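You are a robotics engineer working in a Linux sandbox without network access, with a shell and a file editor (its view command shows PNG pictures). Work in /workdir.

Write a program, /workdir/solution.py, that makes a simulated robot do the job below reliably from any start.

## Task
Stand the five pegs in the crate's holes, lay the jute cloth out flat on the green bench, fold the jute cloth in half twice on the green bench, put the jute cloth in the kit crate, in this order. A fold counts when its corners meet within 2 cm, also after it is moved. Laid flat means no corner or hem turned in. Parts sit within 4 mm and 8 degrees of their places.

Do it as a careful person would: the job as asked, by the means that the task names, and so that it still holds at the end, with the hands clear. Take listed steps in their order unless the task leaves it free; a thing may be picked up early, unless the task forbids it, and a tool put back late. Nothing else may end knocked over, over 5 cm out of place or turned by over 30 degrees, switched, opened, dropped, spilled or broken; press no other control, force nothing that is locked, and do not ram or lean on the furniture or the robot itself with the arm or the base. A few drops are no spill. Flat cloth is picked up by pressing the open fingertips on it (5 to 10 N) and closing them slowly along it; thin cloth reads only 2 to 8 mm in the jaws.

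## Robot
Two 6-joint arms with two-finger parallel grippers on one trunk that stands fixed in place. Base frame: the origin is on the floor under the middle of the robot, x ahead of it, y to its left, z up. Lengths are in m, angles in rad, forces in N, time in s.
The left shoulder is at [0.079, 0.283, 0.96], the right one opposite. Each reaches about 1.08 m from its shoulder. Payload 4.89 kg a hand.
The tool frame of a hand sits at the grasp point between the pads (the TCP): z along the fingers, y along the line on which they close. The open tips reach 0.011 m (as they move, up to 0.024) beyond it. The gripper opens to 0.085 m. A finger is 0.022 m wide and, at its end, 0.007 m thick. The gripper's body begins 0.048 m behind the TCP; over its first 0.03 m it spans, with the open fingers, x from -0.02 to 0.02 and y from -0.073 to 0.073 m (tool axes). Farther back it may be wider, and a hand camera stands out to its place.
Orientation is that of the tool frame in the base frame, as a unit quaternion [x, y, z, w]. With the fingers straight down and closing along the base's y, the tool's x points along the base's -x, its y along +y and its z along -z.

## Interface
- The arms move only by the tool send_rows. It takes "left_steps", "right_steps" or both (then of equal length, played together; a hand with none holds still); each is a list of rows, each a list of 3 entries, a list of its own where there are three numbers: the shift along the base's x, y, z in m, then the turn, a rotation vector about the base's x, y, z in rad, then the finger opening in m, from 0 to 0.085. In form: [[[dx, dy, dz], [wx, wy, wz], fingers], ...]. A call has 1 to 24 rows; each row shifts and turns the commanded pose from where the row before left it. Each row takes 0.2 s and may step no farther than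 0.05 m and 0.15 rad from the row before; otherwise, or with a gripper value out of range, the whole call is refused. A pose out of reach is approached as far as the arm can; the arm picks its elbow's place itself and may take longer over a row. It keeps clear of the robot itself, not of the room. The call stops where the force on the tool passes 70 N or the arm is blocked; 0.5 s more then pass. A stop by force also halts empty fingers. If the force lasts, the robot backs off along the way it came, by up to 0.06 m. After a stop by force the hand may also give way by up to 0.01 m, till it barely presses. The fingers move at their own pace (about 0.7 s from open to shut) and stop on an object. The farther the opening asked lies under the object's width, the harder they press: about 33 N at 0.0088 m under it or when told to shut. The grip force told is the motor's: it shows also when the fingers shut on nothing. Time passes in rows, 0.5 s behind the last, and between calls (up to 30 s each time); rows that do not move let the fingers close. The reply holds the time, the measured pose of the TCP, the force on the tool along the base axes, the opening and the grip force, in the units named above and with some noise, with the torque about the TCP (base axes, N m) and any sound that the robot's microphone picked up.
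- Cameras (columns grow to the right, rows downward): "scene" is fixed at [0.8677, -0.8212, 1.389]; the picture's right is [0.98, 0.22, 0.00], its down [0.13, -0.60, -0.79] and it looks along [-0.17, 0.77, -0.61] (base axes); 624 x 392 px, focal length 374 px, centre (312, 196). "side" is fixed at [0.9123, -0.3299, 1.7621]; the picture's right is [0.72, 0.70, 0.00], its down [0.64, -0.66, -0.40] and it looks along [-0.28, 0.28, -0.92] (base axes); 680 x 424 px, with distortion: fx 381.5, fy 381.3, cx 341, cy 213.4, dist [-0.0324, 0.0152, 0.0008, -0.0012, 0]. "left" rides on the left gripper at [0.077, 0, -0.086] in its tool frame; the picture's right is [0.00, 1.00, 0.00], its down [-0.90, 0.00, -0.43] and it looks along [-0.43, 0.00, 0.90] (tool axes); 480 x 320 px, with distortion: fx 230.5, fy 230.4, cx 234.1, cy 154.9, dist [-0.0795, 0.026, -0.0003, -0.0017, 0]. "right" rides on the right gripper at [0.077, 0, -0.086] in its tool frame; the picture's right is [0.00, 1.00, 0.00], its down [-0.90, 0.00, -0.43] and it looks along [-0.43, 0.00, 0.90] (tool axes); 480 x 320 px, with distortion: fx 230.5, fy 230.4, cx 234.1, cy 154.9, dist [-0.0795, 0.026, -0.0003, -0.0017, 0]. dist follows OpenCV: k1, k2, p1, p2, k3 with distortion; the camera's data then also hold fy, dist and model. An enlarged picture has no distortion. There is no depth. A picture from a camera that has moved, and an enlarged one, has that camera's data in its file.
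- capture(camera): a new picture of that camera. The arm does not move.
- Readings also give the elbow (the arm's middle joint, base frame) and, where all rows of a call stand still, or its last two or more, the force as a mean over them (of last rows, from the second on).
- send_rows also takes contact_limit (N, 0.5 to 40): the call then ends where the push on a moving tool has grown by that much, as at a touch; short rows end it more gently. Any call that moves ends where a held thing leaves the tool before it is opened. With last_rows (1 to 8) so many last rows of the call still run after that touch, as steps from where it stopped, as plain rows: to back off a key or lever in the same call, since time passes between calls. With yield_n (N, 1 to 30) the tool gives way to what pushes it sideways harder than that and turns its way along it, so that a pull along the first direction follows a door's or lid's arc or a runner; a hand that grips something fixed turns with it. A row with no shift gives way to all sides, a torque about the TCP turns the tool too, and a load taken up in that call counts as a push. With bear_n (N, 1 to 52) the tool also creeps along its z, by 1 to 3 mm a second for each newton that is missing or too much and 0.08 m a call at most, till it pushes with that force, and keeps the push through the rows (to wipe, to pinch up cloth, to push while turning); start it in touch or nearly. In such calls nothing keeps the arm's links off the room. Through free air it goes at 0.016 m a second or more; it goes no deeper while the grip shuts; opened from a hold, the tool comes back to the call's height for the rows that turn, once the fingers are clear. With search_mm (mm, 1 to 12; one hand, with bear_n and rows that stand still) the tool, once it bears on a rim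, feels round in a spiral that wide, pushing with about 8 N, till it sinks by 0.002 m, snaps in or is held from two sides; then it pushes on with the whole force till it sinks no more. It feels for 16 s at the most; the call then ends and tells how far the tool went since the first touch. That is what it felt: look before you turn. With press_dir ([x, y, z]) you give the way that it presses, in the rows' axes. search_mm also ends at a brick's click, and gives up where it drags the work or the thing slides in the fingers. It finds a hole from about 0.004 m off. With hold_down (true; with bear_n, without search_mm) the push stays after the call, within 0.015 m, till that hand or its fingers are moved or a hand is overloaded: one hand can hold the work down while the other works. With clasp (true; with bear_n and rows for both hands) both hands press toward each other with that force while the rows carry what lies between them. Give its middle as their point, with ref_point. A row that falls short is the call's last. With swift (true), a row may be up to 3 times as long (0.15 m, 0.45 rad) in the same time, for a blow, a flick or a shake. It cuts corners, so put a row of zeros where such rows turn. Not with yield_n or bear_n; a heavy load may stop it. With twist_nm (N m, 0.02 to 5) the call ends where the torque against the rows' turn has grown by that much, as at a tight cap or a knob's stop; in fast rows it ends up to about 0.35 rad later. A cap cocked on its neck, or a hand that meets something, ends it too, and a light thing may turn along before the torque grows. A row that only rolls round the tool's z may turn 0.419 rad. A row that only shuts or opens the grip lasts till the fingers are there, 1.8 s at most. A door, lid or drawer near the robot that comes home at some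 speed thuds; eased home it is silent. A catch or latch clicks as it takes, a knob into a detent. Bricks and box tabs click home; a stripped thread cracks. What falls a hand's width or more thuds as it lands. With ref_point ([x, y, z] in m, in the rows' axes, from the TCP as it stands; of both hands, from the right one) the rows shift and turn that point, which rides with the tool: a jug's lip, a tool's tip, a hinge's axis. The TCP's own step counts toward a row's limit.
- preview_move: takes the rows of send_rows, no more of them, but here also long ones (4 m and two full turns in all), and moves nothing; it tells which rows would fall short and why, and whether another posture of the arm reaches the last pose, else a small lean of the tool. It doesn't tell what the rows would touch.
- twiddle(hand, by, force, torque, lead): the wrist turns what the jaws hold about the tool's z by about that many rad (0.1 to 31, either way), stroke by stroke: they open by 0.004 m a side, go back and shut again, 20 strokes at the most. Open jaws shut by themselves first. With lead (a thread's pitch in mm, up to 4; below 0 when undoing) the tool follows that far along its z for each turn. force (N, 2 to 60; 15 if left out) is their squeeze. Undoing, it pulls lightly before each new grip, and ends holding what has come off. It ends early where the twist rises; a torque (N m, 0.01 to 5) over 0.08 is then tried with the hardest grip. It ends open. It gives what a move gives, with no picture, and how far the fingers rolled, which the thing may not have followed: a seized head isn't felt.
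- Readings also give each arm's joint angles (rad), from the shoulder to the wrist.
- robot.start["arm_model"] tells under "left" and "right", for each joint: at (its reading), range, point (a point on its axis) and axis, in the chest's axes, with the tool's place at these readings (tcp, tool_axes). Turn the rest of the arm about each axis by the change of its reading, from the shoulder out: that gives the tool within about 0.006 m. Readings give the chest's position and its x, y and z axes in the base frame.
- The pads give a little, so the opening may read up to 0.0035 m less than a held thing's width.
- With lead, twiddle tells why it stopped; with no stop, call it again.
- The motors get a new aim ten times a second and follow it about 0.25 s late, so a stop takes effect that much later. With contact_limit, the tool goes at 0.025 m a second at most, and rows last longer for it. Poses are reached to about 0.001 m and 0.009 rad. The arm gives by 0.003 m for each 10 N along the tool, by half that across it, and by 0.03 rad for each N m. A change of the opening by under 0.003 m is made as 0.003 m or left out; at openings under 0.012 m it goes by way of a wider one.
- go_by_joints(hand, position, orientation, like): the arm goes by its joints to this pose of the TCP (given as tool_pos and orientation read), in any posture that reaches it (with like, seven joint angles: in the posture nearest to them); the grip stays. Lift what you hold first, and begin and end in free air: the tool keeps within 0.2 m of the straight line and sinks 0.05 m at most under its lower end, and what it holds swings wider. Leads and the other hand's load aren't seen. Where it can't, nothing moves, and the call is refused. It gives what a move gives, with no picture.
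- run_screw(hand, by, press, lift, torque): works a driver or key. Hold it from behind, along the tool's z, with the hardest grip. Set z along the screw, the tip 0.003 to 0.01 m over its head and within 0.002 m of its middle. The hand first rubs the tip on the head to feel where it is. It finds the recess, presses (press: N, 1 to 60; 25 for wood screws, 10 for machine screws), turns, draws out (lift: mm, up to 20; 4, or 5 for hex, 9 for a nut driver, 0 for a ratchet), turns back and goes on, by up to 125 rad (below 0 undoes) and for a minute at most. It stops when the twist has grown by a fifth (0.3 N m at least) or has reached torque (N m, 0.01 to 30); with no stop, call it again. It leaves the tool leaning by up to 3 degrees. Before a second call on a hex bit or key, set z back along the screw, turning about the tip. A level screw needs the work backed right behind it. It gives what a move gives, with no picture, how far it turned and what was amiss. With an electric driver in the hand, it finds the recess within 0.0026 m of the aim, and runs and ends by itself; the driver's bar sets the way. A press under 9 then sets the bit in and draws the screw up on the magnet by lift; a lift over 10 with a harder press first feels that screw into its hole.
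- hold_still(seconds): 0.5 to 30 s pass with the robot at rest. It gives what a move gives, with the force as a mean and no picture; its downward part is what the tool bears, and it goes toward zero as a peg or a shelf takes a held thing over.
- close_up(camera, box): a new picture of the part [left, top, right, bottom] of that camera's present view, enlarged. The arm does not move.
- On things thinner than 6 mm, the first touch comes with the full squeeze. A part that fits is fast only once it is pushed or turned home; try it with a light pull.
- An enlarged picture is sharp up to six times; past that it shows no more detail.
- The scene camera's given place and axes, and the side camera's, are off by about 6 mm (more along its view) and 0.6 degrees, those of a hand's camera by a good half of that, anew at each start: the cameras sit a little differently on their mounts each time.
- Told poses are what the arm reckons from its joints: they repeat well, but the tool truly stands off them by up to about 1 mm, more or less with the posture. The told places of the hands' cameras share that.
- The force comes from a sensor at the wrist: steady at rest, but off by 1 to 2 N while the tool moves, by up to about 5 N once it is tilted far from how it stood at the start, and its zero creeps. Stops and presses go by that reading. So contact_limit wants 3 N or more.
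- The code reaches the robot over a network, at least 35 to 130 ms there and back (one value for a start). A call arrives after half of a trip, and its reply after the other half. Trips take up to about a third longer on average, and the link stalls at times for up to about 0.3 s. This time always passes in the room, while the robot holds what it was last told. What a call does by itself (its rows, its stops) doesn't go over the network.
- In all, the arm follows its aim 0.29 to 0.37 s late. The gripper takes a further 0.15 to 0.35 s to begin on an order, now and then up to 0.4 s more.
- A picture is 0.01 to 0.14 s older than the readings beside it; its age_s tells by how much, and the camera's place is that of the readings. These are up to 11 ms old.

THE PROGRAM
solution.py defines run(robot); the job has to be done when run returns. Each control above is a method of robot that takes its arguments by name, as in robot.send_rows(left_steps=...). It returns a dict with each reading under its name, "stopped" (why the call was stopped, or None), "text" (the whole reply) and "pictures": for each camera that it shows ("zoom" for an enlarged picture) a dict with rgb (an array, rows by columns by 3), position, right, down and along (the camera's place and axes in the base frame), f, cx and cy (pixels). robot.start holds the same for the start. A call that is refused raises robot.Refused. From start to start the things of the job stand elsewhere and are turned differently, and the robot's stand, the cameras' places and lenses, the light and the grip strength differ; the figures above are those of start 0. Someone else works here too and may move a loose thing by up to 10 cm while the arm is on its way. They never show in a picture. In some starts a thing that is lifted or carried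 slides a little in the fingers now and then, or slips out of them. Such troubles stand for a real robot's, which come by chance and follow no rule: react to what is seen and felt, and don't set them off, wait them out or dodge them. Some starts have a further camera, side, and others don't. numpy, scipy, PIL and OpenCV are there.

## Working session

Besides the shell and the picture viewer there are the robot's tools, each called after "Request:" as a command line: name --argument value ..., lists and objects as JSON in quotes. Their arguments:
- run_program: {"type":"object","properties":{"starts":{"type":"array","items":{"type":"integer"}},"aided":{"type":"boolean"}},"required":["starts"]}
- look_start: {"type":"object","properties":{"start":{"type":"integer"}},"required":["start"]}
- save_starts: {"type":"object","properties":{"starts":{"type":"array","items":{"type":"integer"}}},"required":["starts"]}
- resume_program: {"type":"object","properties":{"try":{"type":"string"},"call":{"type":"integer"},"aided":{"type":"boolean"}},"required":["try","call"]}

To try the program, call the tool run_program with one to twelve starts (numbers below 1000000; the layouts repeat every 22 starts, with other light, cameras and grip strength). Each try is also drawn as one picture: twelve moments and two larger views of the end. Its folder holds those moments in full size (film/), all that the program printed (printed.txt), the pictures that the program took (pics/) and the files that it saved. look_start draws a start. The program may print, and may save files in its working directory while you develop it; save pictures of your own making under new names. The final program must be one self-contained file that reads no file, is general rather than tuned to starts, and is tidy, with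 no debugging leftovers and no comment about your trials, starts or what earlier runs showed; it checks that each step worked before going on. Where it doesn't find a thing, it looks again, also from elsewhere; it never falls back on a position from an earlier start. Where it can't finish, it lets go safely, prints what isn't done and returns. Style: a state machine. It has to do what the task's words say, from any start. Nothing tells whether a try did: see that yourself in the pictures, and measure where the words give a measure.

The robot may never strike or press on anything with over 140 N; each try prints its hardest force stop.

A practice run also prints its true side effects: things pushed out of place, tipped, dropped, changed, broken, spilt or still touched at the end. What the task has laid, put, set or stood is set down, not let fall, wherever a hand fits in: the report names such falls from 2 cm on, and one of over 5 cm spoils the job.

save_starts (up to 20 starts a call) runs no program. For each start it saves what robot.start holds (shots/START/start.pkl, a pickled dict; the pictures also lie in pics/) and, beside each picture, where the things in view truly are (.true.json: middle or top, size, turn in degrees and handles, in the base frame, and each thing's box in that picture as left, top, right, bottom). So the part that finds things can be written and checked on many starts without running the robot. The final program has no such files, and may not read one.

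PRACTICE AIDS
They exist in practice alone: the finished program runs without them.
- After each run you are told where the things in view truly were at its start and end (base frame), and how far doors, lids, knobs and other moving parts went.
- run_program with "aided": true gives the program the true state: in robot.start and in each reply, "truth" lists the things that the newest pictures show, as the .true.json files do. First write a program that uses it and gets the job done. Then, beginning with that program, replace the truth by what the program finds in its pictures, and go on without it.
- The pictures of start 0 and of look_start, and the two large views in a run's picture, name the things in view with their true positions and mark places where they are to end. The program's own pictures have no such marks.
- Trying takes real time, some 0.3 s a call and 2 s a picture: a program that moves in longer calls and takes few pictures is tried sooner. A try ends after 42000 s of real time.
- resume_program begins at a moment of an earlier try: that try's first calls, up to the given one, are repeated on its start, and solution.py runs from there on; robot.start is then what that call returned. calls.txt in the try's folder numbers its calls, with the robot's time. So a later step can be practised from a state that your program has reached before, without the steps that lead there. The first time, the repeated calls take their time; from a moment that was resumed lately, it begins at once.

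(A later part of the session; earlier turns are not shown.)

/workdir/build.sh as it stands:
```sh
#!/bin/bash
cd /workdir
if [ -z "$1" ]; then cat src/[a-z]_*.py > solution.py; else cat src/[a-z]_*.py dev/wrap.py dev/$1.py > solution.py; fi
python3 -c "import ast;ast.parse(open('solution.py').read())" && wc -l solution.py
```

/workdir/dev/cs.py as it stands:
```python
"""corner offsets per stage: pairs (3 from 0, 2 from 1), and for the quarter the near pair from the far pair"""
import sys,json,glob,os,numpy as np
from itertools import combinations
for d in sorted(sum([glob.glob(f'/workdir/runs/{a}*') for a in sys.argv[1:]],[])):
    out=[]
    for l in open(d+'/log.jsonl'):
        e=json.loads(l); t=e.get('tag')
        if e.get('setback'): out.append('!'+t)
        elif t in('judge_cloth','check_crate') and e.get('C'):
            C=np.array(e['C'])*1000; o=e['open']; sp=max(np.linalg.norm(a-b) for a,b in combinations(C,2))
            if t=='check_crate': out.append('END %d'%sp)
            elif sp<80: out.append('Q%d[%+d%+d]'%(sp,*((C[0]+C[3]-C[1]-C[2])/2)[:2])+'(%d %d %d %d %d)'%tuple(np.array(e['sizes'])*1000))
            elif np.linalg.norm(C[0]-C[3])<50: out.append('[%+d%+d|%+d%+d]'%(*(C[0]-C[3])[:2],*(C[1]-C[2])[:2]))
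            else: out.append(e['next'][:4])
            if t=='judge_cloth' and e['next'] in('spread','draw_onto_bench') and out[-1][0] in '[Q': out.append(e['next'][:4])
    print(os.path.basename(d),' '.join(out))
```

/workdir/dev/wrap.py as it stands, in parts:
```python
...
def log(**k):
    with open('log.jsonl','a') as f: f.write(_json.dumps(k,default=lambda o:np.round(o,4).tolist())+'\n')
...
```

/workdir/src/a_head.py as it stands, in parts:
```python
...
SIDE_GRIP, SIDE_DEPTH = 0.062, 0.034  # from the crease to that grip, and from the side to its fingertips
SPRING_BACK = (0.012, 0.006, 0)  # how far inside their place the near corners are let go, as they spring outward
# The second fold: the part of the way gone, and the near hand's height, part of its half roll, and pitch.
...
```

```bash
cd /workdir && python3 dev/cs.py 070 071 072 073 074 2>/dev/null | grep END | cut -c1-260; cat dev/r_fault.py | head -50
```

```text
072_start110 spre fold [-3+0|+3+0] Q10[+0+1](225 215 170 181 5) draw Q6[+1+1](228 218 171 181 4) END 9
072_start58 spre fold [-4+2|+1-1] Q15[+1+2](226 211 168 176 6) draw Q12[+1+1](228 214 170 176 7) END 15
072_start61 spre fold [-4+1|+0+0] Q11[+1+0](226 213 168 175 6) draw Q6[+2+0](228 217 171 175 6) END 13
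072_start67 spre draw draw fold [-3-2|+5-3] Q15[+4+5](225 212 166 182 6) draw Q10[+6+4](228 221 168 182 6) END 13
072_start68 spre fold [+1+2|+3+0] Q17[-1+3](224 212 168 179 5) draw Q11[+1+2](226 217 170 181 5) END 10
072_start71 spre fold [-2+2|+3-1] Q11[-1+1](226 213 173 177 6) draw Q7[+0+0](227 217 174 177 5) END 8
072_start74 spre fold [-1+1|+3-1] Q18[+2+6](225 213 166 176 4) draw Q14[+3+6](227 217 165 177 5) END 10
072_start75 spre fold [-2+3|+0+1] Q14[+4+6](225 213 166 177 7) draw Q12[+5+6](227 219 168 177 4) END 13
072_start78 spre fold [-2+2|+1+0] Q11[+0+3](224 213 168 176 6) draw Q7[+1+2](225 215 170 177 5) END 8
072_start81 spre fold [-2-1|+3-2] Q9[+1+0](224 211 170 180 5) draw Q6[+2+0](226 218 172 180 5) END 8
072_start82 spre fold [-2+1|+2+0] Q11[+4+0](226 212 167 179 7) draw Q8[+5+0](227 217 169 180 6) END 16
072_start95 spre fold [-3+1|+3-1] Q9[+0+5](225 214 170 177 7) draw Q8[+1+5](226 218 170 178 5) END 8
073_start26 !set_peg !take_peg !pick_fallen !take_peg !pick_fallen !take_peg !pick_fallen !take_peg !pick_fallen !take_peg !pick_fallen spre fold !fold_once spre fold [+0-1|+5-3] Q9[-4+0](225 214 169 179 5) draw Q8[-4+1](227 221 172 179 5) END 7
073_start30 !set_peg !set_peg spre fold [-1+0|+5-1] Q11[+4-3](224 212 166 179 6) draw Q9[+5-2](228 217 168 179 6) END 14
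073_start33 !pass_peg !pass_peg !pass_peg !pass_peg spre fold !fold_once spre fold [-1+3|-1-1] Q14[-2+3](225 210 170 179 7) draw Q15[-1+1](227 215 172 179 5) END 11
074_start24 spre fold [+1+2|+3-1] Q13[+2+5](229 211 170 186 6) draw Q9[+4+5](232 218 174 186 4) END 13
def run(robot):
    job,spy=spied(robot); A=job.arms
    key=tuple(np.round(robot.start['left_tool_pos'][:2],2))
    start=min(KEYS,key=lambda s:distance(KEYS[s],robot.start['left_tool_pos']))
    inject(job,spy,list(FAULTS[start]))
    job.run()
def inject(job,spy,faults):
    A=job.arms; cur=[None]; seen=Counter(); job.faults=faults
    for name in ('pass_peg','set_peg','spread','fold_once','fold_twice','stow','recover_cloth','recover_peg','judge_cloth','choose_peg','pick_fallen','check_crate'):
        def wrap(name,f):
            def g(*a,**k):
                cur[0]=name; seen[name]+=1
                try: return f(*a,**k)
                finally:
                    if name in('recover_peg','check_crate'): zoom(job,spy,(job.front+0.18,job.lane()-0.1,job.top),0.42)
            g.__name__=name; return g
        setattr(job,name,wrap(name,getattr(job,name)))
    send=spy.__getattr__('send_rows')
    def send_rows(**k):
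        for f in faults:
            state,visit,hands,pred=f; h=hands.split()[0]
            if cur[0]==state and seen[state]==visit and h+'_steps' in k and h in A.loaded and 'contact_limit' not in k:
                P=A.tips(h)+np.cumsum([r[0] for r in k[h+'_steps']],axis=0)
                hit=[i for i,p in enumerate(P) if pred(p-(job.front,job.lane() if job.drawn else 0,job.top),job,p)]
                if hit:
                    faults.remove(f); n=hit[0]+1
                    send(**{a:v[:n] for a,v in k.items()})
                    z=[[0,0,0],[0,0,0]]
                    send(**{g+'_steps':[z+[0.05]]*6 for g in hands.split()}); r=send(**{g+'_steps':[z+[0]]*6 for g in hands.split()})
                    print('FAULT',state,hands,np.round(P[hit[0]],3),[r[g+'_finger_gap'] for g in HANDS],r['clock'])
                    r['text']+=f'\nstopped in row {n} ({h} hand): the held thing left the tool'; r['stopped']='the held thing left the tool'
                    return r
        return send(**k)
    spy.send_rows=send_rows
```

```bash
cd /workdir && python3 dev/cs.py 070 071 072 073 074 076 077 078 079 080 2>&1 | grep -E "END ([2-9][0-9]|[0-9]{3})|stow" | cut -c1-330; python3 - <<'E'
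import json,glob,numpy as np
for d in sorted(glob.glob('/workdir/runs/0[789]*')):
    try: L=[json.loads(l) for l in open(d+'/log.jsonl')]
    except Exception: continue
    for e in L:
        if e.get('tag')=='judge_cloth' and e.get('next')=='stow' and e.get('C'):
            C=np.array(e['C'])*1000
            if max(np.linalg.norm(a-b) for a in C for b in C)>20: print(d,e['sizes'],e['open'],e['C'],open(d+'/printed.txt').read()[:900]); break
E
```

```text
073_start28 !pass_peg !read_crate !choose_peg spre fold [+0+1|+5-1] !fold_twice draw draw draw draw fold draw stow !read_crate !check_crate spre !spread !see_cloth !judge_cloth !see_cloth !judge_cloth !see_cloth !judge_cloth
073_start32 !set_peg spre fold [+0+2|+2-1] Q16[-1-2](227 212 174 180 6) draw Q10[+0-3](230 216 175 181 5) !stow Q24[+13-2](232 151 176 150 13) spre !spread Q24[+13-2](241 87 177 201 11) spre !spread Q24[+13-2](242 87 177 201 12) spre !spread Q24[+13-2](241 86 177 201 12) spre !spread Q24[+13-2](243 89 177 201 12) spre !spread Q2
074_start35 spre fold [-1+3|-2+1] Q10[-4+0](222 216 169 179 11) draw Q8[-4+0](225 221 173 180 12) !stow Q33[-10+2](177 170 184 172 8) draw Q22[-16+1](221 237 179 178 9) draw Q22[-16+1](220 239 179 178 9) spre !spread Q22[-16+1](225 241 182 150 8) spre !spread Q22[-16+1](226 242 182 147 6) spre !spread Q22[-16+1](226 241 182 148 
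/workdir/runs/073_start28 [0.2225, 0.2323, 0.1713, 0.1802, 0.005] 0.26 [[0.587, -0.193, 0.745], [0.601, -0.191, 0.741], [0.603, -0.184, 0.743], [0.756, -0.073, 0.743]] FAULT pass_peg left [0.823 0.283 0.886] [0.0, 0.0351] 216.8
pass_peg: the left hand lost its hold
choose_peg: the crate is not in sight
FAULT fold_twice right [0.587 0.027 0.856] [0.0024, 0.0] 432.8
fold_twice: the right hand lost its hold
lay_again: the cloth does not slide over the bench's edge
check_crate: the crate is not in sight
spread: the cloth's near hem does not lie free
judge_cloth: the cloth is not in sight
judge_cloth: the cloth is not in sight
judge_cloth: the cloth is not in sight
Not done: lay the cloth flat; fold it once; fold it twice; put it in the crate
```

```bash
cd /workdir && sed -i 's/^SPRING_BACK = (0.012, 0.006, 0)/SPRING_BACK = (0.009, 0.006, 0)/' src/a_head.py && ./build.sh && diff solution.py runs/095_start266/solution.py; cp -r src src_bak_100; md5sum solution.py
```

```text
1226 solution.py
48c48
< SPRING_BACK = (0.009, 0.006, 0)  # how far inside their place the near corners are let go, as they spring outward
---
> SPRING_BACK = (0.012, 0.006, 0)  # how far inside their place the near corners are let go, as they spring outward
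4f2240c5ef05ba57f8d1b373578d4d1a  solution.py
```

Request:
run_program --starts '[278,279,280,281,282,283,284,285,286,287,288,289]'

```text
start 278: the program ran to its end; ended at 417 s after 241 calls; force stops 0; side effects: none; picture: runs/100_start278/film.png
truly, at the start (base frame, m): ground peg middle [0.74, 0.243, 0.798], turned -95.0 degrees; ground peg middle [0.78, 0.288, 0.798], turned -95.0 degrees; ground peg middle [0.812, 0.237, 0.798], turned -95.0 degrees; ground peg middle [0.852, 0.282, 0.798], turned -95.0 degrees; ground peg middle [0.884, 0.231, 0.798], turned -95.0 degrees; jute cloth middle [0.746, -0.001, 0.743], its own corners [[0.603, 0.159, 0.741], [0.603, -0.185, 0.742], [0.635, -0.084, 0.742], [0.745, 0.069, 0.743]], 54% lying open; green bench top [0.86, -0.01, 0.74], turned -90.0 degrees; kit crate top [0.839, -0.37, 0.745], turned -90.0 degrees; peg block middle [0.816, 0.264, 0.757], turned -95.0 degrees; kit crate middle [0.82, -0.37, 0.76], turned -90.0 degrees
truly, at the end (base frame, m): ground peg middle [0.677, -0.37, 0.798], turned 104.0 degrees; ground peg middle [0.676, -0.273, 0.798], turned 100.0 degrees; ground peg middle [0.675, -0.466, 0.798], turned 103.0 degrees; ground peg middle [0.675, -0.324, 0.798], turned 99.0 degrees; ground peg middle [0.675, -0.418, 0.798], turned 100.0 degrees; jute cloth middle [0.83, -0.365, 0.75], its own corners [[0.739, -0.466, 0.751], [0.732, -0.454, 0.746], [0.733, -0.45, 0.748], [0.737, -0.457, 0.747]], 26% lying open; green bench top [0.86, -0.01, 0.74], turned -90.0 degrees; kit crate top [0.838, -0.37, 0.745], turned -90.0 degrees; kit crate middle [0.818, -0.37, 0.76], turned -90.0 degrees; peg block middle [0.816, 0.264, 0.757], turned -95.0 degrees

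start 279: the program ran to its end; ended at 437 s after 241 calls; force stops 0; side effects: none; picture: runs/100_start279/film.png
truly, at the start (base frame, m): ground peg middle [0.672, 0.214, 0.798], turned -54.0 degrees; ground peg middle [0.673, 0.274, 0.798], turned -54.0 degrees; ground peg middle [0.73, 0.256, 0.798], turned -54.0 degrees; ground peg middle [0.731, 0.316, 0.798], turned -54.0 degrees; ground peg middle [0.789, 0.298, 0.798], turned -54.0 degrees; jute cloth middle [0.811, 0.038, 0.744], its own corners [[0.633, 0.159, 0.741], [0.718, -0.175, 0.742], [0.724, -0.069, 0.742], [0.791, 0.107, 0.743]], 56% lying open; green bench top [0.86, -0.01, 0.74], turned -90.0 degrees; kit crate top [0.839, -0.37, 0.745], turned -90.0 degrees; peg block middle [0.716, 0.279, 0.757], turned -54.0 degrees; kit crate middle [0.82, -0.37, 0.76], turned -90.0 degrees
truly, at the end (base frame, m): ground peg middle [0.673, -0.466, 0.798], turned 144.0 degrees; ground peg middle [0.674, -0.321, 0.798], turned 138.0 degrees; ground peg middle [0.675, -0.419, 0.798], turned 138.0 degrees; ground peg middle [0.676, -0.273, 0.798], turned 135.0 degrees; ground peg middle [0.674, -0.369, 0.798], turned 136.0 degrees; jute cloth middle [0.832, -0.365, 0.75], its own corners [[0.74, -0.464, 0.752], [0.736, -0.451, 0.746], [0.735, -0.452, 0.748], [0.734, -0.459, 0.748]], 26% lying open; green bench top [0.86, -0.01, 0.74], turned -90.0 degrees; kit crate top [0.837, -0.37, 0.745], turned -90.0 degrees; kit crate middle [0.817, -0.37, 0.76], turned -90.0 degrees; peg block middle [0.716, 0.278, 0.757], turned -54.0 degrees

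start 280: the program ran to its end; ended at 412 s after 242 calls; force stops 0; side effects: none; picture: runs/100_start280/film.png
truly, at the start (base frame, m): ground peg middle [0.802, 0.238, 0.798], turned -88.0 degrees; ground peg middle [0.836, 0.287, 0.798], turned -88.0 degrees; ground peg middle [0.874, 0.241, 0.798], turned -88.0 degrees; ground peg middle [0.908, 0.29, 0.798], turned -88.0 degrees; ground peg middle [0.946, 0.244, 0.798], turned -88.0 degrees; jute cloth middle [0.839, -0.001, 0.743], its own corners [[0.734, 0.187, 0.741], [0.658, -0.149, 0.742], [0.712, -0.057, 0.742], [0.854, 0.068, 0.743]], 56% lying open; green bench top [0.86, -0.01, 0.74], turned -90.0 degrees; kit crate top [0.839, -0.37, 0.745], turned -90.0 degrees; kit crate middle [0.82, -0.37, 0.76], turned -90.0 degrees
truly, at the end (base frame, m): ground peg middle [0.675, -0.467, 0.798], turned 106.0 degrees; ground peg middle [0.676, -0.323, 0.798], turned 103.0 degrees; ground peg middle [0.675, -0.418, 0.798], turned 105.0 degrees; ground peg middle [0.676, -0.274, 0.798], turned 102.0 degrees; ground peg middle [0.676, -0.371, 0.798], turned 104.0 degrees; jute cloth middle [0.833, -0.367, 0.75], its own corners [[0.742, -0.464, 0.754], [0.743, -0.463, 0.746], [0.741, -0.46, 0.747], [0.741, -0.459, 0.749]], 26% lying open; green bench top [0.86, -0.01, 0.74], turned -90.0 degrees; kit crate top [0.839, -0.37, 0.745], turned -90.0 degrees; kit crate middle [0.819, -0.37, 0.76], turned -90.0 degrees; peg block middle [0.875, 0.267, 0.757], turned -88.0 degrees

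start 281: the program ran to its end; ended at 423 s after 241 calls; force stops 0; side effects: none; picture: runs/100_start281/film.png
truly, at the start (base frame, m): ground peg middle [0.707, 0.3, 0.798], turned -76.0 degrees; ground peg middle [0.73, 0.355, 0.798], turned -76.0 degrees; ground peg middle [0.776, 0.317, 0.798], turned -76.0 degrees; ground peg middle [0.8, 0.373, 0.798], turned -76.0 degrees; ground peg middle [0.846, 0.335, 0.798], turned -76.0 degrees; jute cloth middle [0.798, 0.032, 0.743], its own corners [[0.654, 0.192, 0.741], [0.655, -0.152, 0.742], [0.686, -0.051, 0.742], [0.797, 0.102, 0.743]], 55% lying open; green bench top [0.86, 0.04, 0.74], turned -90.0 degrees; kit crate top [0.839, -0.32, 0.745], turned -90.0 degrees; kit crate middle [0.82, -0.32, 0.76], turned -90.0 degrees; peg block middle [0.771, 0.344, 0.757], turned -76.0 degrees
truly, at the end (base frame, m): ground peg middle [0.674, -0.416, 0.798], turned 111.0 degrees; ground peg middle [0.674, -0.272, 0.798], turned 108.0 degrees; ground peg middle [0.676, -0.368, 0.798], turned 111.0 degrees; ground peg middle [0.675, -0.223, 0.798], turned 108.0 degrees; ground peg middle [0.676, -0.321, 0.798], turned 104.0 degrees; jute cloth middle [0.834, -0.319, 0.75], its own corners [[0.739, -0.41, 0.753], [0.733, -0.406, 0.746], [0.734, -0.404, 0.748], [0.737, -0.41, 0.748]], 26% lying open; green bench top [0.86, 0.04, 0.74], turned -90.0 degrees; kit crate top [0.837, -0.32, 0.745], turned -90.0 degrees; kit crate middle [0.818, -0.32, 0.76], turned -90.0 degrees; peg block middle [0.771, 0.344, 0.757], turned -76.0 degrees

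start 282: the program ran to its end; ended at 427 s after 241 calls; force stops 0; side effects: none; picture: runs/100_start282/film.png
truly, at the start (base frame, m): ground peg middle [0.823, 0.242, 0.798], turned -76.0 degrees; ground peg middle [0.846, 0.297, 0.798], turned -76.0 degrees; ground peg middle [0.893, 0.259, 0.798], turned -76.0 degrees; ground peg middle [0.916, 0.314, 0.798], turned -76.0 degrees; ground peg middle [0.963, 0.276, 0.798], turned -76.0 degrees; jute cloth middle [0.827, 0.007, 0.744], its own corners [[0.655, 0.137, 0.741], [0.723, -0.2, 0.742], [0.734, -0.096, 0.742], [0.808, 0.076, 0.743]], 55% lying open; green bench top [0.86, -0.01, 0.74], turned -90.0 degrees; kit crate top [0.839, -0.37, 0.745], turned -90.0 degrees; kit crate middle [0.82, -0.37, 0.76], turned -90.0 degrees; peg block middle [0.888, 0.285, 0.757], turned -76.0 degrees
truly, at the end (base frame, m): ground peg middle [0.675, -0.466, 0.798], turned 109.0 degrees; ground peg middle [0.673, -0.369, 0.798], turned 111.0 degrees; ground peg middle [0.673, -0.418, 0.798], turned 114.0 degrees; ground peg middle [0.676, -0.274, 0.798], turned 110.0 degrees; ground peg middle [0.673, -0.322, 0.798], turned 112.0 degrees; jute cloth middle [0.835, -0.374, 0.752], its own corners [[0.733, -0.454, 0.753], [0.724, -0.447, 0.746], [0.724, -0.448, 0.748], [0.726, -0.452, 0.749]], 25% lying open; green bench top [0.86, -0.01, 0.74], turned -90.0 degrees; kit crate top [0.836, -0.37, 0.745], turned -90.0 degrees; kit crate middle [0.817, -0.37, 0.76], turned -90.0 degrees; peg block middle [0.888, 0.285, 0.757], turned -76.0 degrees

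start 283: the program ran to its end; ended at 408 s after 241 calls; force stops 0; side effects: none; picture: runs/100_start283/film.png
truly, at the start (base frame, m): ground peg middle [0.79, 0.254, 0.798], turned -107.0 degrees; ground peg middle [0.839, 0.29, 0.798], turned -107.0 degrees; ground peg middle [0.859, 0.233, 0.798], turned -107.0 degrees; ground peg middle [0.908, 0.268, 0.798], turned -107.0 degrees; ground peg middle [0.928, 0.212, 0.798], turned -107.0 degrees; jute cloth middle [0.829, 0.016, 0.744], its own corners [[0.701, 0.188, 0.741], [0.671, -0.155, 0.742], [0.71, -0.058, 0.742], [0.833, 0.085, 0.743]], 55% lying open; green bench top [0.86, -0.01, 0.74], turned -90.0 degrees; kit crate top [0.839, -0.37, 0.745], turned -90.0 degrees; kit crate middle [0.82, -0.37, 0.76], turned -90.0 degrees; peg block middle [0.868, 0.258, 0.757], turned -107.0 degrees
truly, at the end (base frame, m): ground peg middle [0.673, -0.371, 0.798], turned 85.0 degrees; ground peg middle [0.672, -0.274, 0.798], turned 72.0 degrees; ground peg middle [0.672, -0.466, 0.798], turned 85.0 degrees; ground peg middle [0.671, -0.322, 0.798], turned 75.0 degrees; ground peg middle [0.672, -0.418, 0.798], turned 79.0 degrees; jute cloth middle [0.83, -0.372, 0.752], its own corners [[0.733, -0.454, 0.753], [0.731, -0.462, 0.746], [0.731, -0.461, 0.748], [0.731, -0.454, 0.749]], 25% lying open; green bench top [0.86, -0.01, 0.74], turned -90.0 degrees; kit crate top [0.835, -0.37, 0.745], turned -90.0 degrees; kit crate middle [0.815, -0.37, 0.76], turned -90.0 degrees; peg block middle [0.868, 0.258, 0.757], turned -107.0 degrees

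start 284: the program ran to its end; ended at 411 s after 241 calls; force stops 0; side effects: none; picture: runs/100_start284/film.png
truly, at the start (base frame, m): ground peg middle [0.648, 0.292, 0.798], turned -87.0 degrees; ground peg middle [0.681, 0.341, 0.798], turned -87.0 degrees; ground peg middle [0.719, 0.295, 0.798], turned -87.0 degrees; ground peg middle [0.753, 0.344, 0.798], turned -87.0 degrees; ground peg middle [0.791, 0.298, 0.798], turned -87.0 degrees; jute cloth middle [0.81, -0.019, 0.744], its own corners [[0.655, 0.131, 0.741], [0.682, -0.213, 0.742], [0.706, -0.11, 0.742], [0.804, 0.05, 0.743]], 55% lying open; green bench top [0.86, -0.01, 0.74], turned -90.0 degrees; kit crate top [0.839, -0.37, 0.745], turned -90.0 degrees; peg block middle [0.72, 0.321, 0.757], turned -87.0 degrees; kit crate middle [0.82, -0.37, 0.76], turned -90.0 degrees
truly, at the end (base frame, m): ground peg middle [0.676, -0.37, 0.798], turned 105.0 degrees; ground peg middle [0.676, -0.275, 0.798], turned 103.0 degrees; ground peg middle [0.676, -0.418, 0.798], turned 105.0 degrees; ground peg middle [0.675, -0.322, 0.798], turned 103.0 degrees; ground peg middle [0.676, -0.466, 0.798], turned 105.0 degrees; jute cloth middle [0.84, -0.374, 0.749], its own corners [[0.739, -0.457, 0.753], [0.736, -0.458, 0.746], [0.735, -0.456, 0.748], [0.738, -0.46, 0.748]], 26% lying open; green bench top [0.86, -0.01, 0.74], turned -90.0 degrees; kit crate top [0.839, -0.37, 0.745], turned -90.0 degrees; kit crate middle [0.819, -0.37, 0.76], turned -90.0 degrees; peg block middle [0.72, 0.321, 0.757], turned -87.0 degrees

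start 285: the program ran to its end; ended at 413 s after 241 calls; force stops 0; side effects: none; picture: runs/100_start285/film.png
truly, at the start (base frame, m): ground peg middle [0.624, 0.374, 0.798], turned -95.0 degrees; ground peg middle [0.663, 0.419, 0.798], turned -95.0 degrees; ground peg middle [0.695, 0.368, 0.798], turned -95.0 degrees; ground peg middle [0.735, 0.413, 0.798], turned -95.0 degrees; ground peg middle [0.767, 0.362, 0.798], turned -95.0 degrees; jute cloth middle [0.831, 0.135, 0.744], its own corners [[0.669, 0.278, 0.741], [0.71, -0.063, 0.742], [0.73, 0.039, 0.742], [0.821, 0.203, 0.743]], 55% lying open; green bench top [0.86, 0.09, 0.74], turned -90.0 degrees; kit crate top [0.839, -0.27, 0.745], turned -90.0 degrees; peg block middle [0.699, 0.395, 0.757], turned -95.0 degrees; kit crate middle [0.82, -0.27, 0.76], turned -90.0 degrees
truly, at the end (base frame, m): ground peg middle [0.672, -0.223, 0.798], turned 91.0 degrees; ground peg middle [0.672, -0.175, 0.798], turned 85.0 degrees; ground peg middle [0.671, -0.318, 0.798], turned 92.0 degrees; ground peg middle [0.673, -0.271, 0.798], turned 86.0 degrees; ground peg middle [0.673, -0.365, 0.798], turned 92.0 degrees; jute cloth middle [0.836, -0.272, 0.752], its own corners [[0.739, -0.357, 0.753], [0.731, -0.357, 0.746], [0.731, -0.356, 0.748], [0.737, -0.353, 0.749]], 24% lying open; green bench top [0.86, 0.09, 0.74], turned -90.0 degrees; kit crate top [0.834, -0.271, 0.745], turned -90.0 degrees; kit crate middle [0.815, -0.271, 0.76], turned -90.0 degrees; peg block middle [0.699, 0.395, 0.757], turned -95.0 degrees

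start 286: the program ran to its end; ended at 416 s after 241 calls; force stops 0; side effects: none; picture: runs/100_start286/film.png
truly, at the start (base frame, m): ground peg middle [0.67, 0.26, 0.798], turned -82.0 degrees; ground peg middle [0.699, 0.313, 0.798], turned -82.0 degrees; ground peg middle [0.741, 0.27, 0.798], turned -82.0 degrees; ground peg middle [0.77, 0.323, 0.798], turned -82.0 degrees; ground peg middle [0.812, 0.28, 0.798], turned -82.0 degrees; jute cloth middle [0.791, -0.028, 0.743], its own corners [[0.688, 0.161, 0.741], [0.61, -0.175, 0.742], [0.663, -0.083, 0.742], [0.806, 0.04, 0.743]], 56% lying open; green bench top [0.86, -0.01, 0.74], turned -90.0 degrees; kit crate top [0.839, -0.37, 0.745], turned -90.0 degrees; peg block middle [0.739, 0.297, 0.757], turned -82.0 degrees; kit crate middle [0.82, -0.37, 0.76], turned -90.0 degrees
truly, at the end (base frame, m): ground peg middle [0.676, -0.37, 0.798], turned 112.0 degrees; ground peg middle [0.677, -0.275, 0.798], turned 107.0 degrees; ground peg middle [0.676, -0.467, 0.798], turned 110.0 degrees; ground peg middle [0.675, -0.322, 0.798], turned 106.0 degrees; ground peg middle [0.677, -0.417, 0.798], turned 109.0 degrees; jute cloth middle [0.835, -0.365, 0.749], its own corners [[0.74, -0.459, 0.752], [0.736, -0.453, 0.746], [0.736, -0.453, 0.748], [0.736, -0.458, 0.749]], 26% lying open; green bench top [0.86, -0.01, 0.74], turned -90.0 degrees; kit crate top [0.838, -0.37, 0.745], turned -90.0 degrees; kit crate middle [0.819, -0.37, 0.76], turned -90.0 degrees; peg block middle [0.739, 0.297, 0.757], turned -82.0 degrees

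start 287: the program ran to its end; ended at 447 s after 253 calls; force stops 0; side effects: none; picture: runs/100_start287/film.png
truly, at the start (base frame, m): ground peg middle [0.729, 0.13, 0.798], turned -68.0 degrees; ground peg middle [0.744, 0.188, 0.798], turned -68.0 degrees; ground peg middle [0.796, 0.157, 0.798], turned -68.0 degrees; ground peg middle [0.811, 0.215, 0.798], turned -68.0 degrees; ground peg middle [0.863, 0.184, 0.798], turned -68.0 degrees; jute cloth middle [0.834, -0.111, 0.743], its own corners [[0.655, 0.008, 0.741], [0.742, -0.325, 0.742], [0.747, -0.22, 0.742], [0.814, -0.041, 0.744]], 56% lying open; green bench top [0.91, -0.11, 0.74], turned -90.0 degrees; kit crate top [0.889, -0.47, 0.745], turned -90.0 degrees
truly, at the end (base frame, m): ground peg middle [0.725, -0.565, 0.798], turned 135.0 degrees; ground peg middle [0.725, -0.422, 0.798], turned 136.0 degrees; ground peg middle [0.725, -0.517, 0.798], turned 133.0 degrees; ground peg middle [0.727, -0.373, 0.798], turned 130.0 degrees; ground peg middle [0.724, -0.469, 0.798], turned 132.0 degrees; jute cloth middle [0.89, -0.475, 0.752], its own corners [[0.792, -0.556, 0.752], [0.784, -0.562, 0.746], [0.782, -0.56, 0.747], [0.791, -0.558, 0.749]], 25% lying open; green bench top [0.91, -0.11, 0.74], turned -90.0 degrees; kit crate top [0.888, -0.47, 0.745], turned -90.0 degrees; kit crate middle [0.868, -0.47, 0.76], turned -90.0 degrees; peg block middle [0.787, 0.182, 0.757], turned -68.0 degrees

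start 288: the program ran to its end; ended at 428 s after 241 calls; force stops 0; side effects: none; picture: runs/100_start288/film.png
truly, at the start (base frame, m): ground peg middle [0.718, 0.284, 0.798], turned -72.0 degrees; ground peg middle [0.737, 0.34, 0.798], turned -72.0 degrees; ground peg middle [0.786, 0.306, 0.798], turned -72.0 degrees; ground peg middle [0.806, 0.363, 0.798], turned -72.0 degrees; ground peg middle [0.855, 0.328, 0.798], turned -72.0 degrees; jute cloth middle [0.778, -0.016, 0.744], its own corners [[0.634, 0.144, 0.741], [0.635, -0.2, 0.742], [0.666, -0.099, 0.742], [0.775, 0.054, 0.743]], 55% lying open; green bench top [0.86, -0.01, 0.74], turned -90.0 degrees; kit crate top [0.839, -0.37, 0.745], turned -90.0 degrees; peg block middle [0.779, 0.332, 0.757], turned -72.0 degrees; kit crate middle [0.82, -0.37, 0.76], turned -90.0 degrees
truly, at the end (base frame, m): ground peg middle [0.676, -0.468, 0.798], turned 120.0 degrees; ground peg middle [0.674, -0.323, 0.798], turned 113.0 degrees; ground peg middle [0.674, -0.418, 0.798], turned 117.0 degrees; ground peg middle [0.674, -0.275, 0.798], turned 111.0 degrees; ground peg middle [0.676, -0.371, 0.798], turned 114.0 degrees; jute cloth middle [0.833, -0.367, 0.75], its own corners [[0.738, -0.465, 0.752], [0.737, -0.455, 0.746], [0.737, -0.454, 0.748], [0.734, -0.456, 0.749]], 26% lying open; green bench top [0.86, -0.01, 0.74], turned -90.0 degrees; kit crate top [0.837, -0.37, 0.745], turned -90.0 degrees; kit crate middle [0.818, -0.37, 0.76], turned -90.0 degrees; peg block middle [0.779, 0.332, 0.757], turned -72.0 degrees

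start 289: the program ran to its end; ended at 407 s after 241 calls; force stops 0; side effects: none; picture: runs/100_start289/film.png
truly, at the start (base frame, m): ground peg middle [0.691, 0.36, 0.798], turned -127.0 degrees; ground peg middle [0.749, 0.376, 0.798], turned -127.0 degrees; ground peg middle [0.749, 0.316, 0.798], turned -127.0 degrees; ground peg middle [0.806, 0.333, 0.798], turned -127.0 degrees; ground peg middle [0.806, 0.273, 0.798], turned -127.0 degrees; jute cloth middle [0.867, -0.004, 0.744], its own corners [[0.724, 0.157, 0.741], [0.723, -0.187, 0.742], [0.755, -0.087, 0.742], [0.865, 0.066, 0.743]], 56% lying open; green bench top [0.86, -0.01, 0.74], turned -90.0 degrees; kit crate top [0.839, -0.37, 0.745], turned -90.0 degrees; kit crate middle [0.82, -0.37, 0.76], turned -90.0 degrees; peg block middle [0.766, 0.336, 0.757], turned -127.0 degrees
truly, at the end (base frame, m): ground peg middle [0.677, -0.321, 0.798], turned 59.0 degrees; ground peg middle [0.677, -0.275, 0.798], turned 57.0 degrees; ground peg middle [0.676, -0.418, 0.798], turned 62.0 degrees; ground peg middle [0.675, -0.37, 0.798], turned 61.0 degrees; ground peg middle [0.675, -0.466, 0.798], turned 66.0 degrees; jute cloth middle [0.837, -0.373, 0.749], its own corners [[0.742, -0.46, 0.753], [0.733, -0.46, 0.746], [0.733, -0.46, 0.748], [0.736, -0.459, 0.75]], 26% lying open; green bench top [0.86, -0.01, 0.74], turned -90.0 degrees; kit crate top [0.838, -0.37, 0.745], turned -90.0 degrees; kit crate middle [0.819, -0.37, 0.76], turned -90.0 degrees; peg block middle [0.766, 0.336, 0.757], turned -127.0 degrees
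```

```bash
cd /workdir && sed -i 's/^SPRING_BACK = (0.009, 0.006, 0)/SPRING_BACK = (0.012, 0.006, 0)/' src/a_head.py && ./build.sh && diff solution.py runs/095_start266/solution.py && md5sum solution.py
```

```text
1226 solution.py
e9670612c1dafc3ef3e0500e5fc7480d  solution.py
```

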